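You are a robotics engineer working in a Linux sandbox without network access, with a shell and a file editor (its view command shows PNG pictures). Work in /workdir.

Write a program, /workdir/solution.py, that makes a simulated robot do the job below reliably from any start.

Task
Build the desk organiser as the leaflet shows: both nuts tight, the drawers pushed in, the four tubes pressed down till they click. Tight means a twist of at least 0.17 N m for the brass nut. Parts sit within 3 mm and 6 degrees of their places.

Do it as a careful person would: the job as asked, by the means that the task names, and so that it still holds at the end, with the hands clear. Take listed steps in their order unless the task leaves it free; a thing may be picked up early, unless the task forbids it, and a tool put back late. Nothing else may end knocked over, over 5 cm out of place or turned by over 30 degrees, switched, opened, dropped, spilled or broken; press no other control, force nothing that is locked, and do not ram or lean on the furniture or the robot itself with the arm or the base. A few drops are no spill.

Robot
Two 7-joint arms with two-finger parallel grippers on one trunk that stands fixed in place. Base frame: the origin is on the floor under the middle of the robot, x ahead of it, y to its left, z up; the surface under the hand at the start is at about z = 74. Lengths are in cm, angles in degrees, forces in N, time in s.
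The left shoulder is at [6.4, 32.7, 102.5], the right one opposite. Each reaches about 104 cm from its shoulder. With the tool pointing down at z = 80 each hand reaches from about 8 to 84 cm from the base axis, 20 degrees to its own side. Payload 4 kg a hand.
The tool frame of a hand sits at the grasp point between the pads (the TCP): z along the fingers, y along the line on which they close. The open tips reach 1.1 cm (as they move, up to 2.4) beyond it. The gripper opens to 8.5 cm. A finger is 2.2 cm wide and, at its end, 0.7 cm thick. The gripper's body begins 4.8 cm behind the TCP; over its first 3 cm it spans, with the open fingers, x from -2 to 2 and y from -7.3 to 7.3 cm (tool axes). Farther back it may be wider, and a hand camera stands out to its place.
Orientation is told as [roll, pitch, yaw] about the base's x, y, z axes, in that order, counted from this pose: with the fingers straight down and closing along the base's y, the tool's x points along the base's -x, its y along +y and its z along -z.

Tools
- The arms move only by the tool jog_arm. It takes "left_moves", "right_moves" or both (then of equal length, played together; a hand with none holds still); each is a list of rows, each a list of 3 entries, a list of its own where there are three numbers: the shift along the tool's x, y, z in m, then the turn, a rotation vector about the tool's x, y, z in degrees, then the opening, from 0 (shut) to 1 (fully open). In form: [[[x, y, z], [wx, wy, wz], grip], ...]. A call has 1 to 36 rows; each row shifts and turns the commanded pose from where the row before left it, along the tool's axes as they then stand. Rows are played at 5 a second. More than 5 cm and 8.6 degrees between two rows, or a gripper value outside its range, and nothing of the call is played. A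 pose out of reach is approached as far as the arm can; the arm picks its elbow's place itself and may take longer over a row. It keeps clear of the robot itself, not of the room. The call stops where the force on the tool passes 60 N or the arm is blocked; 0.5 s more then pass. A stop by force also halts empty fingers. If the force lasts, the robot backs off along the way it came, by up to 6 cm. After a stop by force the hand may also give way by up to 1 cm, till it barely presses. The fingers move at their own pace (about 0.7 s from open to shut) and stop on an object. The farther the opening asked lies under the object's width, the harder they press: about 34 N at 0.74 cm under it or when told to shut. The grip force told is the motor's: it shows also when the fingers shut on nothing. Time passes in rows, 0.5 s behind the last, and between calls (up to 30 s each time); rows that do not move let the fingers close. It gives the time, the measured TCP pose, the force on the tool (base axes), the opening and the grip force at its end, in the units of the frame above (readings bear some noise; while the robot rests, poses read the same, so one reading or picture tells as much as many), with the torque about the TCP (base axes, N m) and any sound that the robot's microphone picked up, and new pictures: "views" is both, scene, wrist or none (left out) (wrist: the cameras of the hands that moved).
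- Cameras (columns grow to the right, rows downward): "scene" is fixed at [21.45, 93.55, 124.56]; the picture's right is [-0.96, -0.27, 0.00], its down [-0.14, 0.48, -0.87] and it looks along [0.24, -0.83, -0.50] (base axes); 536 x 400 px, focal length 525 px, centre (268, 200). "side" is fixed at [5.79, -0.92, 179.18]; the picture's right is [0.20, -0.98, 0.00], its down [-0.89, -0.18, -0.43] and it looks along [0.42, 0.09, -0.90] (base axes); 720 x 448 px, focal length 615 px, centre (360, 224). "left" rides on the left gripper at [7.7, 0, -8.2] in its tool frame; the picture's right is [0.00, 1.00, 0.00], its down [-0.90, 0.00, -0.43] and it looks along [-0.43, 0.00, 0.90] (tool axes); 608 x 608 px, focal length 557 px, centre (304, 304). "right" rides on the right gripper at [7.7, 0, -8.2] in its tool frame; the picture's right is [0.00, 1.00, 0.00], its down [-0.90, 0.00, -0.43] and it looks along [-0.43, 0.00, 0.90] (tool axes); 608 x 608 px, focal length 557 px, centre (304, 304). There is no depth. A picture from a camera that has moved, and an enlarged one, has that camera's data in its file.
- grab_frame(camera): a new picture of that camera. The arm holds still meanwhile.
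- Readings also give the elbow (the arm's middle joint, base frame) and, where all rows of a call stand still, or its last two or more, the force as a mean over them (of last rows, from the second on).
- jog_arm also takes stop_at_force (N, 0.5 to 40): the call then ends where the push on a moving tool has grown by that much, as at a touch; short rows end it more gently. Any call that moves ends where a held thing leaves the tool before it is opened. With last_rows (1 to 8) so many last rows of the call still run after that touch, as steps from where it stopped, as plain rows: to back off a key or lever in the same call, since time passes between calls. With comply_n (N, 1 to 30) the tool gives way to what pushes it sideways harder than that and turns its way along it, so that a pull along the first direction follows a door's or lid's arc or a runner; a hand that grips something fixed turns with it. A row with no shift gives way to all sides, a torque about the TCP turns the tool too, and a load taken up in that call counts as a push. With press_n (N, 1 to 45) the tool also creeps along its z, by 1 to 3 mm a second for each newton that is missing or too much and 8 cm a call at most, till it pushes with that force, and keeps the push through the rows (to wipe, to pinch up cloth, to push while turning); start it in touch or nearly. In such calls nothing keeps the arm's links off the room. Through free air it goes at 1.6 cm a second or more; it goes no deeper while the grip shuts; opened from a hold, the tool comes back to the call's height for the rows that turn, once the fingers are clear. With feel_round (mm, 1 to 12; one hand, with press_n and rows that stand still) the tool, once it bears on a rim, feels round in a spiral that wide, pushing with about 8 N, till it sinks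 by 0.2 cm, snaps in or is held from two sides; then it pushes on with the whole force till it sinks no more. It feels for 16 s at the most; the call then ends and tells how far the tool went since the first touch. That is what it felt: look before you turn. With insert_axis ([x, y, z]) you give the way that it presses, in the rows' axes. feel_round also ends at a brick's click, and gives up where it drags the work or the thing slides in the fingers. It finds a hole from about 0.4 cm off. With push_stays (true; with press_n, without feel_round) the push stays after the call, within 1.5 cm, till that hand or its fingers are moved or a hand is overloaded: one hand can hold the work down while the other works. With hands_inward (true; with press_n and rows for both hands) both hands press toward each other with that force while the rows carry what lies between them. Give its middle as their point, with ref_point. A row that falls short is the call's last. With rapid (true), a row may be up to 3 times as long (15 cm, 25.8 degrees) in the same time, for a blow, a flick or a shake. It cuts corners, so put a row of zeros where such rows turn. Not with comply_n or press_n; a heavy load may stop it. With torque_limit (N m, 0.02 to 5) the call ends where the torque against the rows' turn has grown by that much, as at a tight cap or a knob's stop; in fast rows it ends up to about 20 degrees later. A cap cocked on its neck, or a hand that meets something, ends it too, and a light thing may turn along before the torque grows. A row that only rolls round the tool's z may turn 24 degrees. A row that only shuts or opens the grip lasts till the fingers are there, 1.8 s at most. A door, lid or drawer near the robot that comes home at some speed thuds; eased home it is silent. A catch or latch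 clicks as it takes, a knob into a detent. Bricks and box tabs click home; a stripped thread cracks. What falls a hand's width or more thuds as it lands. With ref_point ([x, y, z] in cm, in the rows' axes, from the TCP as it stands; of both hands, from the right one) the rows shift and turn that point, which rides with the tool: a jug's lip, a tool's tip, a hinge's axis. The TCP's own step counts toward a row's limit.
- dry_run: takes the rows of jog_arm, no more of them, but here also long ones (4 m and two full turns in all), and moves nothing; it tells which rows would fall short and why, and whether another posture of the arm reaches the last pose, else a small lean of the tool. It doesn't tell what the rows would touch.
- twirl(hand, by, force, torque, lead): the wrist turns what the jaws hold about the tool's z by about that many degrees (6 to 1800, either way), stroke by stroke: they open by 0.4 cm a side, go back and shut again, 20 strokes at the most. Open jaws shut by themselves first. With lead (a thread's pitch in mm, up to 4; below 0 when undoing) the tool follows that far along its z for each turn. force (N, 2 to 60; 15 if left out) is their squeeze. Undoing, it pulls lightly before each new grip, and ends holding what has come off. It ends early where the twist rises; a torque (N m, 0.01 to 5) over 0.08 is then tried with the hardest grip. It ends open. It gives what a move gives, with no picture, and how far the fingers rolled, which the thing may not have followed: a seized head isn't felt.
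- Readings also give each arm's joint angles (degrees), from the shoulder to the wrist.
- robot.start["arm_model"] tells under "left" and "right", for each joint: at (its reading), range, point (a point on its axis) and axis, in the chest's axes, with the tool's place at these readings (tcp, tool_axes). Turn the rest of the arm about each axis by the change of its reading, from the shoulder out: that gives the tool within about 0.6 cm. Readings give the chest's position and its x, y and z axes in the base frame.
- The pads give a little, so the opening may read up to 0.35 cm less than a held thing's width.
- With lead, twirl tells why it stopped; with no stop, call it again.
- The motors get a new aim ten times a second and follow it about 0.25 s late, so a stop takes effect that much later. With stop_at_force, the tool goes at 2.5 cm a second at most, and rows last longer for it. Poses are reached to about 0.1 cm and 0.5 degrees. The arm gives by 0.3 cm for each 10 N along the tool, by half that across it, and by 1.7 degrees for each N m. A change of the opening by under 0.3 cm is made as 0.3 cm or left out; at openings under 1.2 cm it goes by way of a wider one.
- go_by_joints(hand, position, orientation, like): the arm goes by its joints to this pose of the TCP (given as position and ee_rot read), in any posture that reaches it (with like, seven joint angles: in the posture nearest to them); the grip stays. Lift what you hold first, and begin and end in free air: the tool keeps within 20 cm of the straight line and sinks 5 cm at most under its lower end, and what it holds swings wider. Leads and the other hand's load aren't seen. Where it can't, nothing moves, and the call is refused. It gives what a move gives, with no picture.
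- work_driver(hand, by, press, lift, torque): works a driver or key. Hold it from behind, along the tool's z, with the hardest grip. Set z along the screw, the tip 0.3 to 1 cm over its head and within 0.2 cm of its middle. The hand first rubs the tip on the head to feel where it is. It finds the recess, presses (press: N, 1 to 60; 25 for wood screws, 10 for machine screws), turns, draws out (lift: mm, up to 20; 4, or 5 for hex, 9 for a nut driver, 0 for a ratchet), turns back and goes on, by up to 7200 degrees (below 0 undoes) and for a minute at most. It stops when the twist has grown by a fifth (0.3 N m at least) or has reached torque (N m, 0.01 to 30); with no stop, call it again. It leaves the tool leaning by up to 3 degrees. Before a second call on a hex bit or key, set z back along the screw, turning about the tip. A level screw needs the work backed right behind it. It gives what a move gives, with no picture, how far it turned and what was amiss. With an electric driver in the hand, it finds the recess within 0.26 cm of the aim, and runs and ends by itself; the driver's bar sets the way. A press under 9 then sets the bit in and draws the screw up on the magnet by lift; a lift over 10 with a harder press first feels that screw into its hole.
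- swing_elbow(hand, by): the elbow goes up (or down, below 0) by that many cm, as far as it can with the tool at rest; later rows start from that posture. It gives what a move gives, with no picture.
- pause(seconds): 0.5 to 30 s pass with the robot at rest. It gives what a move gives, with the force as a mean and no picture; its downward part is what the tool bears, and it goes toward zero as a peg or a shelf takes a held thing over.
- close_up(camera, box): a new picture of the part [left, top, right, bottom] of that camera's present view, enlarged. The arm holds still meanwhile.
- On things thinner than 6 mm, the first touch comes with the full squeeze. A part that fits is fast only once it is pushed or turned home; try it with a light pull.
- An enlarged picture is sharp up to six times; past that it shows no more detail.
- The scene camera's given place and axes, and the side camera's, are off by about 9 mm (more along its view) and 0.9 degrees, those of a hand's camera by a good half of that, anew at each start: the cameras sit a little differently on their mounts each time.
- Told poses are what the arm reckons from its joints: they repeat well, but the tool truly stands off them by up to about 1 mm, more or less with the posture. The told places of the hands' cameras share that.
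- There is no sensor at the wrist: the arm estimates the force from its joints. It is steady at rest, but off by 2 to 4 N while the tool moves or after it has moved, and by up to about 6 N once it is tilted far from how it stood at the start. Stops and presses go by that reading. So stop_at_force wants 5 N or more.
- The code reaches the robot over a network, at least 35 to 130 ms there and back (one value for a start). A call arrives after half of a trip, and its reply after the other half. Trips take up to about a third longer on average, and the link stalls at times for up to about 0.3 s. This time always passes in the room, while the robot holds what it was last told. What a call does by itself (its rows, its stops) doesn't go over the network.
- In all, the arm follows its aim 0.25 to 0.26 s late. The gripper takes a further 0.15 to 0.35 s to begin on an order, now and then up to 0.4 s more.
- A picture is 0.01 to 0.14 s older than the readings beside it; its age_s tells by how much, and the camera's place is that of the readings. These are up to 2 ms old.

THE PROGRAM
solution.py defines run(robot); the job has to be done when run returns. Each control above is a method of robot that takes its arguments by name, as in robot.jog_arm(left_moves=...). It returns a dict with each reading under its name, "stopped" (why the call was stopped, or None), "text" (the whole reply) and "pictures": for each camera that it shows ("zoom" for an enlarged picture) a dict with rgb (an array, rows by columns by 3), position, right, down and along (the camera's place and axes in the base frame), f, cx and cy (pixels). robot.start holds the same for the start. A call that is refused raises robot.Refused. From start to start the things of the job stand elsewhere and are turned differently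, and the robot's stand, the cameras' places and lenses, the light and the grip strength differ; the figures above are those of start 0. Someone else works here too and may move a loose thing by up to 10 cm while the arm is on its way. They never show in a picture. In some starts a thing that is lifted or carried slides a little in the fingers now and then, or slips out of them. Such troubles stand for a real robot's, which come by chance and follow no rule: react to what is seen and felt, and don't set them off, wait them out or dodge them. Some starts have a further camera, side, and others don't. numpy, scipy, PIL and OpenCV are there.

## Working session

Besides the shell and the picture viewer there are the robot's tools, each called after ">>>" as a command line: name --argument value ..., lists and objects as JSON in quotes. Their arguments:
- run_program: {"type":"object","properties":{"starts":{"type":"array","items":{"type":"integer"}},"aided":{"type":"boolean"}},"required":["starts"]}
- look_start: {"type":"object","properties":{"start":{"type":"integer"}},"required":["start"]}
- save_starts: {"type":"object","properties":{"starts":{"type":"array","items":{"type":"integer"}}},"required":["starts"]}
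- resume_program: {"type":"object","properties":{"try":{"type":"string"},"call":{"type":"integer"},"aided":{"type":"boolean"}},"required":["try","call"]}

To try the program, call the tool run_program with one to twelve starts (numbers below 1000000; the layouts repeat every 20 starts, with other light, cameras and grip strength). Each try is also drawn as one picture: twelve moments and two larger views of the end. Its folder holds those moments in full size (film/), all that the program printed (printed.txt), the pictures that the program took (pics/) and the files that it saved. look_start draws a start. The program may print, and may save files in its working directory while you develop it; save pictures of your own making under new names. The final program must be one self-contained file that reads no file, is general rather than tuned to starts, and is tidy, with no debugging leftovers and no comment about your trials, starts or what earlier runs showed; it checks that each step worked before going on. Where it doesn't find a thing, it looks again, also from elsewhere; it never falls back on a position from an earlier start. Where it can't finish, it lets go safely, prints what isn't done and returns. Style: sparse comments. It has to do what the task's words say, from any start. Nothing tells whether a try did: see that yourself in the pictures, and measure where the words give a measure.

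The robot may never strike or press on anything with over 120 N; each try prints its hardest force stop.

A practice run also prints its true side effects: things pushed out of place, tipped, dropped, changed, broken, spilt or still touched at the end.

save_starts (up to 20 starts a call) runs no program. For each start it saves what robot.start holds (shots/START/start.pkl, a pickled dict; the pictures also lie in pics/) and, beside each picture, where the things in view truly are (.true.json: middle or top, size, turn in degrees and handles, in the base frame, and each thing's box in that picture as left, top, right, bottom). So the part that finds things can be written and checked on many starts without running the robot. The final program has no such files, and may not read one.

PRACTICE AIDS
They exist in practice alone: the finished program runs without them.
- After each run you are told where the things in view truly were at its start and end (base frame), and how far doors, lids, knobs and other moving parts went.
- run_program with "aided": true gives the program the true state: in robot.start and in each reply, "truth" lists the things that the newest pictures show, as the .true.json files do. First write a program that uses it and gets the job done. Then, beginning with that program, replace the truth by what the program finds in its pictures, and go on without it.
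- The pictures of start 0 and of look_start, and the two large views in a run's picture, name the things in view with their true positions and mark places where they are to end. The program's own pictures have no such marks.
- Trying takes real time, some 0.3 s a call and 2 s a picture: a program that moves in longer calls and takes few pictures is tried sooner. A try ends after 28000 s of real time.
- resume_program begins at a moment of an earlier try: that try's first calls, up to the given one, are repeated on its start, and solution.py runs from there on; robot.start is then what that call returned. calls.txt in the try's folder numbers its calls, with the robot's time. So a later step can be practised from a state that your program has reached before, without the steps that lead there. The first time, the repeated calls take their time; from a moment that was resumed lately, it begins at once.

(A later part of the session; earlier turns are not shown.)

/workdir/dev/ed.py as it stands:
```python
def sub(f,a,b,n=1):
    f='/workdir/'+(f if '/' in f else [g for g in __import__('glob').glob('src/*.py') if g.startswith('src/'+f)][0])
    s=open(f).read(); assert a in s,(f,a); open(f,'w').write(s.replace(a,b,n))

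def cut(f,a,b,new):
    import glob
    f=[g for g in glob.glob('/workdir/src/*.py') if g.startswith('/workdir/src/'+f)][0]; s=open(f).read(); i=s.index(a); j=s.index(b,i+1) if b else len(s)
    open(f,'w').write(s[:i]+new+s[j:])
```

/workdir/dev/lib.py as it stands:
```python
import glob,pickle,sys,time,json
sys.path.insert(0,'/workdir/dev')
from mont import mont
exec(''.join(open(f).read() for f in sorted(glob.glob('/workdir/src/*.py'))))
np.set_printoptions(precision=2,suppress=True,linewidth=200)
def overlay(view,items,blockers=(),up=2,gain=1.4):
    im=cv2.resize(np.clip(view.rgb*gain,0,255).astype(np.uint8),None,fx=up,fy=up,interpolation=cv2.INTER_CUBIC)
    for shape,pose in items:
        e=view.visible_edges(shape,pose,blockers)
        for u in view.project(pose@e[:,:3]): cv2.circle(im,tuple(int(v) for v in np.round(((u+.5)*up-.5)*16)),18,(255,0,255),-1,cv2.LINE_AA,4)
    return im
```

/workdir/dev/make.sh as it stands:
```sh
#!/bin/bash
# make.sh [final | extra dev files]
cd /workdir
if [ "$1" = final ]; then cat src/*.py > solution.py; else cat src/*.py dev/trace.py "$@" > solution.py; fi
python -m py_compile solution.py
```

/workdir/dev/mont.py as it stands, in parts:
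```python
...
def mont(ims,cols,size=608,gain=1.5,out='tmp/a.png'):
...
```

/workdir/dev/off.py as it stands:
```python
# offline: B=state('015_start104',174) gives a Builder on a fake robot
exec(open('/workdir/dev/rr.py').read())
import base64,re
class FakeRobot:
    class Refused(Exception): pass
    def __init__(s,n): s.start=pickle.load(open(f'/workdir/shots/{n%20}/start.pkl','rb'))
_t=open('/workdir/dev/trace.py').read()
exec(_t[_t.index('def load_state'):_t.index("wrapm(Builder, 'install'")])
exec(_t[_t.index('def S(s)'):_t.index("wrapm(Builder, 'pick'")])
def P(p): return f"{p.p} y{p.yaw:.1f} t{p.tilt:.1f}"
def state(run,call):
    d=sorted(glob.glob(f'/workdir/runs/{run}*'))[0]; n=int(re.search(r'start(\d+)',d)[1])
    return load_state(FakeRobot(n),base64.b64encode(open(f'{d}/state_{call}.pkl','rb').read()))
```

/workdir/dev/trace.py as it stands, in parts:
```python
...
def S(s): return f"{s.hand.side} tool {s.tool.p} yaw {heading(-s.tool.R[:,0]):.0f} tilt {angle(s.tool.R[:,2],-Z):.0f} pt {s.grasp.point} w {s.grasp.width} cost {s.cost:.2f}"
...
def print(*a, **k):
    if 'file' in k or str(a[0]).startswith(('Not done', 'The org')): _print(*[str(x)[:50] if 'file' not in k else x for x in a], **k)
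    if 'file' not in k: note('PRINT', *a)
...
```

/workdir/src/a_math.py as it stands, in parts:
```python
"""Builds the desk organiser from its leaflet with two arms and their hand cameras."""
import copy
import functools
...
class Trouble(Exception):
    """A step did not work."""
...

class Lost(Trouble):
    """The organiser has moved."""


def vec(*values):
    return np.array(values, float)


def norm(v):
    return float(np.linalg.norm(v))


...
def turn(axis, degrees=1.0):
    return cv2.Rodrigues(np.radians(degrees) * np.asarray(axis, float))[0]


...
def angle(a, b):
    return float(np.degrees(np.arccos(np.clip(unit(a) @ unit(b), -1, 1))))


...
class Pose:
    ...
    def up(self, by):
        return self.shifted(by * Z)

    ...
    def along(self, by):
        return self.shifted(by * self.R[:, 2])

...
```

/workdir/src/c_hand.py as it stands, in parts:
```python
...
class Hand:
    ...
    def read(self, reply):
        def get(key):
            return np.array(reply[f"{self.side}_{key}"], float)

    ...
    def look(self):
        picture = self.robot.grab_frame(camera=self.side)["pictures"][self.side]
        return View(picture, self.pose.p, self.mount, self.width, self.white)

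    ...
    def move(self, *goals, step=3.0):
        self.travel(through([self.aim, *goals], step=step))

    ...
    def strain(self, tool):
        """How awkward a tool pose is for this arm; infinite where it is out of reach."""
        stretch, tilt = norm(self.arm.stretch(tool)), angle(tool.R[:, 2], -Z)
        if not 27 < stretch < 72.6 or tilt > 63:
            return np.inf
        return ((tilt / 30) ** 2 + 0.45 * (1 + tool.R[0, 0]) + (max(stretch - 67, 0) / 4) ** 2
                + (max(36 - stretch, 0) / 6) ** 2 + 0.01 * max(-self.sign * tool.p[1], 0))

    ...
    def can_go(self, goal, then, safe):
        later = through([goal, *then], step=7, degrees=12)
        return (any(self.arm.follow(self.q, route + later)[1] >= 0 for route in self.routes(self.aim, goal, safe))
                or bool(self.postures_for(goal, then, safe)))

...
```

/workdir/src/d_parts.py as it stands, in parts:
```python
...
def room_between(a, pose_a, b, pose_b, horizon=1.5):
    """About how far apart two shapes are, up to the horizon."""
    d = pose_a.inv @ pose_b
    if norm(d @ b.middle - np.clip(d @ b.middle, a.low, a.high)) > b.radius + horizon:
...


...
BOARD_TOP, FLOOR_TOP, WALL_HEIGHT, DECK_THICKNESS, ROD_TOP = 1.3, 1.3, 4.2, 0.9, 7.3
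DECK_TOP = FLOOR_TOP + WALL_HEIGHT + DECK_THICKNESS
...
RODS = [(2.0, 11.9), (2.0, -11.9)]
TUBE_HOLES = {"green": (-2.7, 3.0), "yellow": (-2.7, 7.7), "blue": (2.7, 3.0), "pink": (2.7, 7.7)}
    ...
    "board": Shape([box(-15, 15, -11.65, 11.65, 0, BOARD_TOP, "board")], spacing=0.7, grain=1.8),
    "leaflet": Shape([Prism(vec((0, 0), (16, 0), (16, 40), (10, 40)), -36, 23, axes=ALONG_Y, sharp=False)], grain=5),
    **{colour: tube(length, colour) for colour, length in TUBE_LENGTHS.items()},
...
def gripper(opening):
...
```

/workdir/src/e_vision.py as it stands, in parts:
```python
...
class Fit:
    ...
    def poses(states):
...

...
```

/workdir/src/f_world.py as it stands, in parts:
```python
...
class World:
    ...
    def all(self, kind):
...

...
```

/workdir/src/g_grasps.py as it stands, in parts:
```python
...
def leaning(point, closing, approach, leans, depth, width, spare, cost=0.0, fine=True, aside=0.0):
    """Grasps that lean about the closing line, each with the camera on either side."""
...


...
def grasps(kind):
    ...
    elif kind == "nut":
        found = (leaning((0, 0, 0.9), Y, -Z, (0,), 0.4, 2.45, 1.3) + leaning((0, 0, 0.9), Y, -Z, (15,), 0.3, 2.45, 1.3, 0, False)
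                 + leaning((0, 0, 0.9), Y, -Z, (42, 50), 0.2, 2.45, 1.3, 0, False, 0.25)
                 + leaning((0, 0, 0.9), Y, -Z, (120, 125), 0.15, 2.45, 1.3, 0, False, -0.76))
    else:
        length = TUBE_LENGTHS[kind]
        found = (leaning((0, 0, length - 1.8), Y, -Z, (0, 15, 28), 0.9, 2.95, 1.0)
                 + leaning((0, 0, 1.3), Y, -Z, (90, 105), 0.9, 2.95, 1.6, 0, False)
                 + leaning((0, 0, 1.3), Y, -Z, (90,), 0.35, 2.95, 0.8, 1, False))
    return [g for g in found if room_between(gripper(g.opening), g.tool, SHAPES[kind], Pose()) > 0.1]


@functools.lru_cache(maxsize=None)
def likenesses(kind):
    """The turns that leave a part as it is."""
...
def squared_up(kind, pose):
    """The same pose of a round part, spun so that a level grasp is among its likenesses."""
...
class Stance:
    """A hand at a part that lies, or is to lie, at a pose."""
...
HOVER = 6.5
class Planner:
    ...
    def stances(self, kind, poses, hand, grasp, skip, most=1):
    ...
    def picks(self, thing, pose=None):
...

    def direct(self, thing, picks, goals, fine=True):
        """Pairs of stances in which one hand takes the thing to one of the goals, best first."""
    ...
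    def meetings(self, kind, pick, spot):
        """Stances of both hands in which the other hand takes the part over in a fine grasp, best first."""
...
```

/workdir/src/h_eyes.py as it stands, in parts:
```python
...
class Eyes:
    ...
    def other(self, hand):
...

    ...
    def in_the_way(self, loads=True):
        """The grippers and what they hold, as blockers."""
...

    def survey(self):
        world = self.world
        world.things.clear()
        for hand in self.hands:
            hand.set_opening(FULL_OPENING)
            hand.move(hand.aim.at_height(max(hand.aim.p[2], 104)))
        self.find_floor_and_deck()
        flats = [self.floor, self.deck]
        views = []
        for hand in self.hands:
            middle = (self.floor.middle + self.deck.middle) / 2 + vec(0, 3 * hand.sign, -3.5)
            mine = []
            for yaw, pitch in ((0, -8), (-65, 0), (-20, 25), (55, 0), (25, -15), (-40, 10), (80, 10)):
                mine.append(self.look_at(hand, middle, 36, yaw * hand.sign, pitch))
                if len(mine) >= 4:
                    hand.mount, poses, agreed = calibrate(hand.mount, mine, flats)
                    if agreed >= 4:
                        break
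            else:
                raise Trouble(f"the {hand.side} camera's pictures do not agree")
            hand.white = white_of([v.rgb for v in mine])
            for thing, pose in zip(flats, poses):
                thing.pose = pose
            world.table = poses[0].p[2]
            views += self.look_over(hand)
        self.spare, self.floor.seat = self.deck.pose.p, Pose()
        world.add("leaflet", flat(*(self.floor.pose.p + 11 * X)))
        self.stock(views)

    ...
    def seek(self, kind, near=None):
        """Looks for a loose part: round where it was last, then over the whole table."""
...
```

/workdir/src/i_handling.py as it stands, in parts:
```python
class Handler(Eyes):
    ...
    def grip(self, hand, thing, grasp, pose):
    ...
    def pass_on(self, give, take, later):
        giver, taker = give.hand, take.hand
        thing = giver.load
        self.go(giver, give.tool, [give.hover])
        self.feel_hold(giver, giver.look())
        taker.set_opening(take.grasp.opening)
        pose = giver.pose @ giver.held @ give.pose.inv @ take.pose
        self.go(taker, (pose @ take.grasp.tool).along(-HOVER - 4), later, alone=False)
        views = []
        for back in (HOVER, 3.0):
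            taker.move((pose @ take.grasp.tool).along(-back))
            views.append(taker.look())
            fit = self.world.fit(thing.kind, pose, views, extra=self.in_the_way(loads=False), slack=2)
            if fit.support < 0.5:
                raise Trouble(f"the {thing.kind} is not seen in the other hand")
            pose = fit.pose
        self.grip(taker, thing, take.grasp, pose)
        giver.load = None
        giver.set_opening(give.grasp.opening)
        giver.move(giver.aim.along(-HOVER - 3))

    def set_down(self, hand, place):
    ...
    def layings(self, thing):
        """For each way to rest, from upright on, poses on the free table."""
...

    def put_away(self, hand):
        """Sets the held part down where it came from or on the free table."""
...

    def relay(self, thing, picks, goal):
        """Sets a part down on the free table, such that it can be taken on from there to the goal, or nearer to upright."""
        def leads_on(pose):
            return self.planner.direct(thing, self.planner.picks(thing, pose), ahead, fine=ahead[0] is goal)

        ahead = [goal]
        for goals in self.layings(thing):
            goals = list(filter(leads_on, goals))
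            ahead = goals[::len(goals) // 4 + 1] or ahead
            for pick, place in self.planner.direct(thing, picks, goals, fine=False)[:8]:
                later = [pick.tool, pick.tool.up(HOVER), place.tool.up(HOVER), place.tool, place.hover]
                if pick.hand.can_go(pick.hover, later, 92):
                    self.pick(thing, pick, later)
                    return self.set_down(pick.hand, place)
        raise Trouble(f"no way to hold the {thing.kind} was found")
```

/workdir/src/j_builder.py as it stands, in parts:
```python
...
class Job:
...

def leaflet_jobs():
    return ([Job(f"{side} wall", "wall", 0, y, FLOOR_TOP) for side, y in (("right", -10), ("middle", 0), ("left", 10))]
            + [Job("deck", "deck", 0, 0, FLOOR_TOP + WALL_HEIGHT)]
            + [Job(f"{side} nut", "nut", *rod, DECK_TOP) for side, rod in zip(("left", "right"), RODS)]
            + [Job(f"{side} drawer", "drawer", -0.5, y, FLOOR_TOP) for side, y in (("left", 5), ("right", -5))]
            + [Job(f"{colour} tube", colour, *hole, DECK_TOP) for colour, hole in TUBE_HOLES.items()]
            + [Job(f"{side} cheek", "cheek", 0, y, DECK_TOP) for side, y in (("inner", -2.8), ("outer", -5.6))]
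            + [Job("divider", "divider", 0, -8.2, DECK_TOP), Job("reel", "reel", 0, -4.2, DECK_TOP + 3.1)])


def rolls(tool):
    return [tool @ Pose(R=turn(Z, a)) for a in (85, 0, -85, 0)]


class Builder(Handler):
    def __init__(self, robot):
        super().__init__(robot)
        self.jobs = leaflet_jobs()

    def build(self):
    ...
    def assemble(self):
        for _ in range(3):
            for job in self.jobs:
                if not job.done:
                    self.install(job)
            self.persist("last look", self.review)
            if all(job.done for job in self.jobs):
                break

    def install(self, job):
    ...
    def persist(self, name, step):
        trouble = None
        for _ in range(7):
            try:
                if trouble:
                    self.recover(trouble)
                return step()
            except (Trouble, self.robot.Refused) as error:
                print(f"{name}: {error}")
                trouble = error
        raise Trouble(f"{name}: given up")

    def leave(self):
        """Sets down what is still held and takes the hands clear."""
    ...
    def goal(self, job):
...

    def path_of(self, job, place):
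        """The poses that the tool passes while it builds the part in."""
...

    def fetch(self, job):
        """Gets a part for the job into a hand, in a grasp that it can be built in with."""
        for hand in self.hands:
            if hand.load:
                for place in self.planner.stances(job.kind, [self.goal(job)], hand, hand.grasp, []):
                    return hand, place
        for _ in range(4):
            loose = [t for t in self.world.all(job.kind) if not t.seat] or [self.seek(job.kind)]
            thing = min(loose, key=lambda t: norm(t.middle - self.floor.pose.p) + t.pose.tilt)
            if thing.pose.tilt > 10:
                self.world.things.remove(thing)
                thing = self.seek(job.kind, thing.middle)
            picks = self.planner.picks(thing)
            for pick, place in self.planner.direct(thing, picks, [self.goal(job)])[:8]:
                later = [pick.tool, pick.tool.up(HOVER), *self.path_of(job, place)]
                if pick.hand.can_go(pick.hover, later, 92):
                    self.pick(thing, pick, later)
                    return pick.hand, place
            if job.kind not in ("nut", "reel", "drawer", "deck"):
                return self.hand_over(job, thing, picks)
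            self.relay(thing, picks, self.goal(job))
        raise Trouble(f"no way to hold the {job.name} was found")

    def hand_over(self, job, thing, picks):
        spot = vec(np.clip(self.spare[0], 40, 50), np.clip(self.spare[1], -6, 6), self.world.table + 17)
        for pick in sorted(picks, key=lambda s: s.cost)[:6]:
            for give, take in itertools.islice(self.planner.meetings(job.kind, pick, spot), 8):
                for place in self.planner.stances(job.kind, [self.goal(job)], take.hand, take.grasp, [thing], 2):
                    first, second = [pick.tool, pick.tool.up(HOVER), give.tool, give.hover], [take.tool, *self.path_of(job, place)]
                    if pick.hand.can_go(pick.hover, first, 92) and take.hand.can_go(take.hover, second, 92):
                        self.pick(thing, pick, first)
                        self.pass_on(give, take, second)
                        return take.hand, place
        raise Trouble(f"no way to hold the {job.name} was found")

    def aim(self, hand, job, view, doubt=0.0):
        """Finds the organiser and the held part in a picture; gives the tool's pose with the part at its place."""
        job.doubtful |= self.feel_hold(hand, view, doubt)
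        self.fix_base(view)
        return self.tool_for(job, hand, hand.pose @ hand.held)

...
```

View /workdir/tmp/a.png

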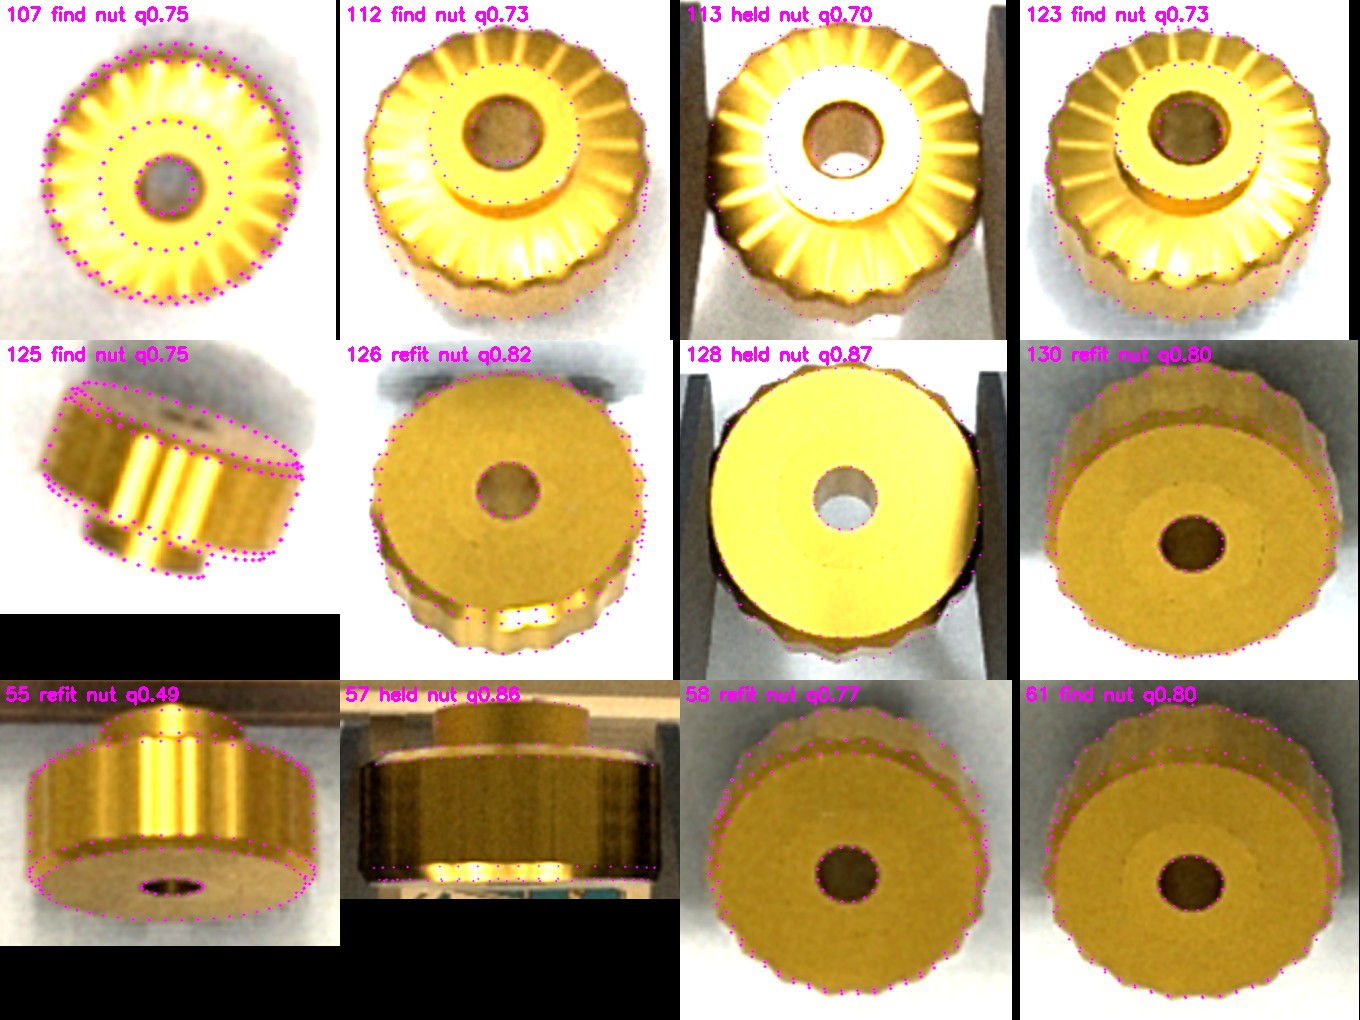

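```bash
cd /workdir && cat > tmp/t6.py <<'E'
exec(open('dev/off.py').read())
B=state('016_start106',360)
t=B.world.all('green')[0]; print(P(t.pose))
print([S(p) for p in B.planner.picks(t)])
pose=squared_up('green',t.pose)
for g in grasps('green'):
  if not g.fine:
    for like in likenesses('green'):
      s=Stance(B.right,g,pose@like,0)
      if B.right.strain(s.tool)<np.inf and angle(s.tool.R[:,2],-Z)<25:
        sh=gripper(g.opening)
        print(S(s)[:75], round(B.right.strain(s.tool),2), round((s.tool@sh.corners)[:,2].min()-74,2), sorted((round(room_between(sh,s.tool,u.shape,u.pose),2),u.kind) for u in B.world.things if u is not t)[:2])
E
python tmp/t6.py
```

```text
[ 61.54 -35.29  75.34] y-81.7 t89.9
[]
right tool [ 62.12 -36.5   76.67] yaw 100 tilt 15 pt [0.  0.  1.3] w 2.95 c 0.78 -0.13 [(-0.91, 'leaflet'), (0.09, 'board')]
right tool [ 61.77 -36.57  76.72] yaw 100 tilt 0 pt [0.  0.  1.3] w 2.95 co 0.53 0.62 [(-0.48, 'board'), (0.11, 'pink')]
right tool [ 61.42 -36.63  76.67] yaw 100 tilt 15 pt [0.  0.  1.3] w 2.95 c 0.78 -0.13 [(-0.65, 'pink'), (-0.58, 'board')]
right tool [ 62.12 -36.5   76.67] yaw -80 tilt 15 pt [0.  0.  1.3] w 2.95 c 0.62 -0.13 [(-0.91, 'leaflet'), (0.1, 'board')]
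right tool [ 61.77 -36.57  76.72] yaw -80 tilt 0 pt [0.  0.  1.3] w 2.95 co 0.37 0.62 [(-0.48, 'board'), (0.11, 'pink')]
right tool [ 61.42 -36.63  76.67] yaw -80 tilt 15 pt [0.  0.  1.3] w 2.95 c 0.62 -0.13 [(-0.66, 'pink'), (-0.58, 'board')]
right tool [ 62.05 -36.15  76.63] yaw 104 tilt 21 pt [0.  0.  1.3] w 2.95 c 1.05 -0.38 [(-2.03, 'leaflet'), (-0.08, 'board')]
right tool [ 61.71 -36.21  76.67] yaw 100 tilt 15 pt [0.  0.  1.3] w 2.95 c 0.78 0.36 [(-0.44, 'board'), (-0.13, 'leaflet')]
right tool [ 61.37 -36.28  76.63] yaw 96 tilt 21 pt [0.  0.  1.3] w 2.95 co 0.99 -0.38 [(-0.62, 'board'), (0.28, 'blue')]
right tool [ 62.05 -36.15  76.63] yaw -76 tilt 21 pt [0.  0.  1.3] w 2.95 c 0.84 -0.38 [(-2.03, 'leaflet'), (-0.08, 'board')]
right tool [ 61.71 -36.21  76.67] yaw -80 tilt 15 pt [0.  0.  1.3] w 2.95 c 0.63 0.36 [(-0.44, 'board'), (-0.04, 'leaflet')]
right tool [ 61.37 -36.28  76.63] yaw -84 tilt 21 pt [0.  0.  1.3] w 2.95 c 0.9 -0.38 [(-0.59, 'board'), (-0.02, 'blue')]
right tool [ 62.26 -36.48  77.21] yaw 100 tilt 15 pt [0.  0.  1.3] w 2.95 c 0.78 0.39 [(-0.91, 'leaflet'), (0.48, 'board')]
right tool [ 61.77 -36.57  77.27] yaw 100 tilt 0 pt [0.  0.  1.3] w 2.95 co 0.53 1.05 [(-0.08, 'board'), (0.23, 'pink')]
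right tool [ 61.28 -36.65  77.21] yaw 100 tilt 15 pt [0.  0.  1.3] w 2.95 c 0.78 0.39 [(-0.67, 'pink'), (-0.34, 'board')]
right tool [ 62.26 -36.48  77.21] yaw -80 tilt 15 pt [0.  0.  1.3] w 2.95 c 0.62 0.39 [(-0.91, 'leaflet'), (0.42, 'board')]
right tool [ 61.77 -36.57  77.27] yaw -80 tilt 0 pt [0.  0.  1.3] w 2.95 co 0.37 1.05 [(-0.08, 'board'), (0.23, 'pink')]
right tool [ 61.28 -36.65  77.21] yaw -80 tilt 15 pt [0.  0.  1.3] w 2.95 c 0.62 0.39 [(-0.67, 'pink'), (-0.34, 'board')]
```

```bash
cd /workdir && python - <<'E'
import json,glob,collections
names=collections.Counter()
for n in range(20):
  for f in glob.glob(f'shots/{n}/**/*.true.json',recursive=True):
    d=json.load(open(f)); d=d if isinstance(d,list) else list(d.values())[0]
    for t in d: names[t.get('name')]+=1
print(names); print(glob.glob('shots/6/**',recursive=True))
E
python - <<'E'
exec(open('/workdir/dev/rr.py').read())
ims=[]
for n in (6,3,7,15):
  s=pickle.load(open(f'/workdir/shots/{n}/start.pkl','rb')); ims.append((str(n),s['pictures']['side']['rgb']))
mont(ims,2,700)
E
```

```text
Traceback (most recent call last):
  File "<stdin>", line 6, in <module>
TypeError: 'float' object is not iterable
```

View /workdir/tmp/a.png

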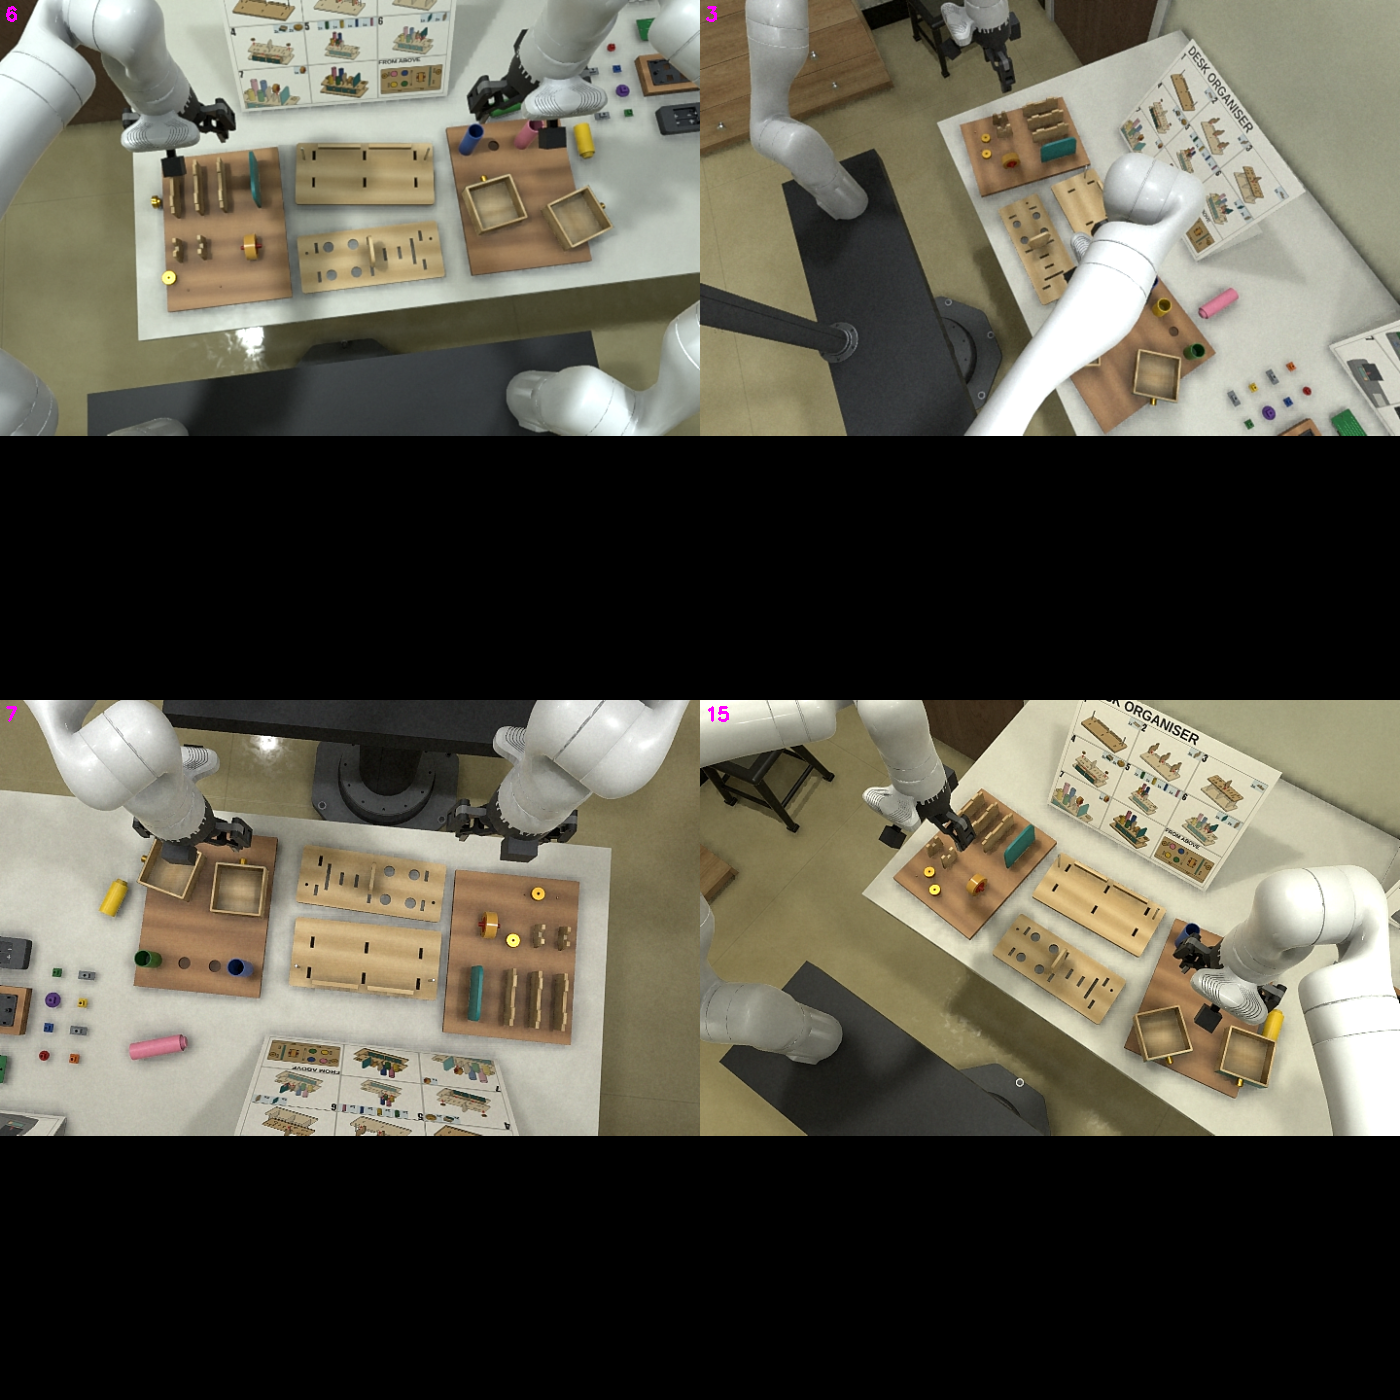

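```bash
cd /workdir && cat > tmp/e1.py <<'E'
exec(open('dev/ed.py').read())
sub('d','-36, 23, axes','-35, 20.5, axes')
sub('g','''                 + leaning((0, 0, 1.3), Y, -Z, (90,), 0.35, 2.95, 0.8, 1, False))
''','''                 + leaning((0, 0, 1.3), Y, -Z, (90,), 0.35, 2.95, 0.8, 1, False)
                 + [g for z, cost in ((1.3, 1.5), (length / 2, 4), (length - 1.3, 4))
                    for g in leaning((0, 0, z), turn(Z, 7.5) @ Y, -Z, (90,), 0.28, 2.95, 0.7, cost, False)]
                 + leaning((0, 0, length / 2 - 0.4), Z, -X, (0,), 0.6, length + 0.8, 1.4, 4, False))
''')
cut('i','    def relay(self',None,'''    def relay(self, thing, picks, suits):
        """Sets a part down on the free table in a pose that suits, or from which it can be turned nearer to upright."""
        ahead = []
        for goals in self.layings(thing):
            pairs = [pair for goal in goals for pair in self.planner.direct(thing, picks, [goal], fine=False)[:2]]
            for pick, place in sorted(pairs, key=lambda p: p[0].cost + p[1].cost)[:16]:
                later = [pick.tool, pick.tool.up(HOVER), place.tool.up(HOVER), place.tool, place.hover]
                if pick.hand.can_go(pick.hover, later, 92):
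                    then = self.planner.picks(thing, place.pose)
                    if suits(then) or self.planner.direct(thing, then, ahead, fine=False):
                        self.pick(thing, pick, later)
                        self.set_down(pick.hand, place)
                        return True
            ahead = goals[::3]
        return False
''')
sub('i','''        views = []
        for back in (HOVER, 3.0):
            taker.move((pose @ take.grasp.tool).along(-back))
            views.append(taker.look())
            fit = self.world.fit(thing.kind, pose, views, extra=self.in_the_way(loads=False), slack=2)
            if fit.support < 0.5:
                raise Trouble(f"the {thing.kind} is not seen in the other hand")
            pose = fit.pose
        self.grip(taker, thing, take.grasp, pose)
''','''        views = []
        for back in (HOVER + 4, HOVER - 1, 3.0):
            taker.move((pose @ take.grasp.tool).along(-back))
            views.append(taker.look())
        fit = self.world.fit(thing.kind, pose, views, extra=self.in_the_way(loads=False), slack=2)
        if fit.support < 0.5:
            raise Trouble(f"the {thing.kind} is not seen in the other hand")
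        self.grip(taker, thing, take.grasp, fit.pose)
''')
cut('j','    def fetch(self','    def aim(self','''    def fetch(self, job):
        """Gets a part for the job into a hand, in a grasp that it can be built in with."""
        for hand in self.hands:
            if hand.load:
                for place in self.planner.stances(job.kind, [self.goal(job)], hand, hand.grasp, []):
                    return hand, place
                self.put_away(hand)
        for _ in range(4):
            loose = [t for t in self.world.all(job.kind) if not t.seat] or [self.seek(job.kind)]
            options = []
            for thing in sorted(loose, key=lambda t: norm(t.middle - self.floor.pose.p) + t.pose.tilt):
                if thing.pose.tilt > 10:
                    self.world.things.remove(thing)
                    thing = self.seek(job.kind, thing.middle)
                options.append((thing, self.planner.picks(thing)))
                for pick, later, meeting, place in self.ways(job, *options[-1]):
                    self.pick(thing, pick, later)
                    if meeting:
                        self.pass_on(*meeting)
                    return place.hand, place
            if not any(self.relay(t, picks, lambda then: any(self.ways(job, t, then))) for t, picks in options):
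                break
        raise Blocked(f"no way to hold the {job.name} was found")

    def ways(self, job, thing, picks):
        """Plans that take the thing to the job's place, in one hand or passed on to the other."""
        goals = [self.goal(job)]
        for pick, place in self.planner.direct(thing, picks, goals)[:8]:
            later = [pick.tool, pick.tool.up(HOVER), *self.path_of(job, place)]
            if pick.hand.can_go(pick.hover, later, 92):
                yield pick, later, None, place
        spot = vec(np.clip(self.spare[0], 40, 50), np.clip(self.spare[1], -6, 6), self.world.table + 17)
        for pick in sorted(picks, key=lambda s: s.cost)[:6] if job.kind not in ("nut", "reel", "drawer", "deck") else ():
            for give, take in itertools.islice(self.planner.meetings(job.kind, pick, spot), 8):
                for place in self.planner.stances(job.kind, goals, take.hand, take.grasp, [thing], 2):
                    first, second = [pick.tool, pick.tool.up(HOVER), give.tool, give.hover], [take.tool, *self.path_of(job, place)]
                    if pick.hand.can_go(pick.hover, first, 92) and take.hand.can_go(take.hover, second, 92):
                        yield pick, first, (give, take, second), place

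''')
cut('j','def leaflet_jobs','def rolls','''def leaflet_steps():
    return [[Job(f"{side} wall", "wall", 0, y, FLOOR_TOP) for side, y in (("right", -10), ("middle", 0), ("left", 10))],
            [Job("deck", "deck", 0, 0, FLOOR_TOP + WALL_HEIGHT)],
            [Job(f"{side} nut", "nut", *rod, DECK_TOP) for side, rod in zip(("left", "right"), RODS)],
            [Job(f"{side} drawer", "drawer", -0.5, y, FLOOR_TOP) for side, y in (("left", 5), ("right", -5))],
            [Job(f"{colour} tube", colour, *hole, DECK_TOP) for colour, hole in TUBE_HOLES.items()],
            [Job(f"{side} cheek", "cheek", 0, y, DECK_TOP) for side, y in (("inner", -2.8), ("outer", -5.6))]
            + [Job("divider", "divider", 0, -8.2, DECK_TOP)],
            [Job("reel", "reel", 0, -4.2, DECK_TOP + 3.1)]]


''')
sub('j','        self.jobs = leaflet_jobs()\n','        self.steps = leaflet_steps()\n        self.jobs = sum(self.steps, [])\n')
sub('j','''            for job in self.jobs:
                if not job.done:
                    self.install(job)
''','''            for step in self.steps:
                # A part that cannot be got at waits till the others of its step are out of the way.
                for job in step * 3:
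                    if not job.done:
                        with contextlib.suppress(Blocked):
                            self.install(job)
                if not all(job.done for job in step):
                    raise Trouble("a part cannot be got at")
''')
sub('j','''                print(f"{name}: {error}")
                trouble = error
''','''                print(f"{name}: {error}")
                if isinstance(error, Blocked):
                    raise
                trouble = error
''')
sub('a','import copy','import contextlib\nimport copy')
sub('a','class Lost(','class Blocked(Trouble):\n    """No hand gets at a part."""\n\n\nclass Lost(')
sub('h','''            world.table = poses[0].p[2]
''','''            heights.append(poses[0].p[2])
            world.table = np.mean(heights)
''')
sub('h','''        flats = [self.floor, self.deck]
        views = []
''','''        flats, views, heights = [self.floor, self.deck], [], []
''')
E
python tmp/e1.py && dev/make.sh && cat > tmp/t6.py <<'E'
exec(open('dev/off.py').read())
import time
B=state('016_start106',360)
t=B.world.all('green')[0]; job=[j for j in B.jobs if j.kind=='green'][0]
t0=time.time(); picks=B.planner.picks(t); [print(S(p)) for p in picks]
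for pick,_,m,place in B.ways(job,t,picks): print(S(pick),S(m[0]),S(m[1]),S(place),sep='\n'); break
print(time.time()-t0)
B.pick=lambda t,s,l: print('pick',S(s)); B.set_down=lambda h,s: print('down',S(s))
print(B.relay(t,[p for p in picks if p.grasp.width>5],lambda then: any(B.ways(job,t,then))),time.time()-t0)
E
python tmp/t6.py
```

```text
right tool [ 62.26 -36.48  77.21] yaw 100 tilt 15 pt [0.  0.  1.3] w 2.95 cost 2.43
right tool [ 62.26 -36.48  77.21] yaw -80 tilt 15 pt [0.  0.  1.3] w 2.95 cost 2.27
right tool [ 62.03 -36.52  77.32] yaw 100 tilt 8 pt [0.  0.  1.3] w 2.95 cost 3.64
right tool [ 62.03 -36.52  77.32] yaw -80 tilt 8 pt [0.  0.  1.3] w 2.95 cost 3.48
right tool [ 62.33 -38.19  77.33] yaw 100 tilt 8 pt [0. 0. 3.] w 2.95 cost 5.71
right tool [ 62.83 -38.1   77.19] yaw 100 tilt 23 pt [0. 0. 3.] w 2.95 cost 6.64
right tool [ 62.33 -38.19  77.33] yaw -80 tilt 8 pt [0. 0. 3.] w 2.95 cost 5.55
right tool [ 62.63 -39.87  77.33] yaw 100 tilt 8 pt [0.  0.  4.7] w 2.95 cost 4.59
right tool [ 63.13 -39.78  77.19] yaw 100 tilt 23 pt [0.  0.  4.7] w 2.95 cost 6.73
right tool [ 62.63 -39.87  77.33] yaw -80 tilt 8 pt [0.  0.  4.7] w 2.95 cost 4.43
right tool [ 62.   -37.85  76.35] yaw -170 tilt 0 pt [0.  0.  2.6] w 6.8 cost 4.89
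right tool [ 62.26 -37.8   76.31] yaw -170 tilt 15 pt [0.  0.  2.6] w 6.8 cost 5.13
right tool [ 62.26 -37.8   76.31] yaw 10 tilt 15 pt [0.  0.  2.6] w 6.8 cost 4.27
right tool [ 62.26 -36.48  77.21] yaw -80 tilt 15 pt [0.  0.  1.3] w 2.95 cost 2.27
right tool [39.82 -8.11 91.87] yaw 81 tilt 32 pt [0.  0.  1.3] w 2.95 cost 0.00
left tool [40.22 -3.93 92.91] yaw 70 tilt 32 pt [0.  0.  4.2] w 2.95 cost 0.00
left tool [49.6  -4.83 85.72] yaw -52 tilt 28 pt [0.  0.  4.2] w 2.95 cost 1.16
1.7629709243774414
pick right tool [ 62.26 -37.8   76.31] yaw 10 tilt 15 pt [0.  0.  2.6] w 6.8 cost 4.27
down right tool [ 34.98 -10.05  76.41] yaw -0 tilt 0 pt [0.  0.  2.6] w 6.8 cost 4.00
True 4.404022455215454
```

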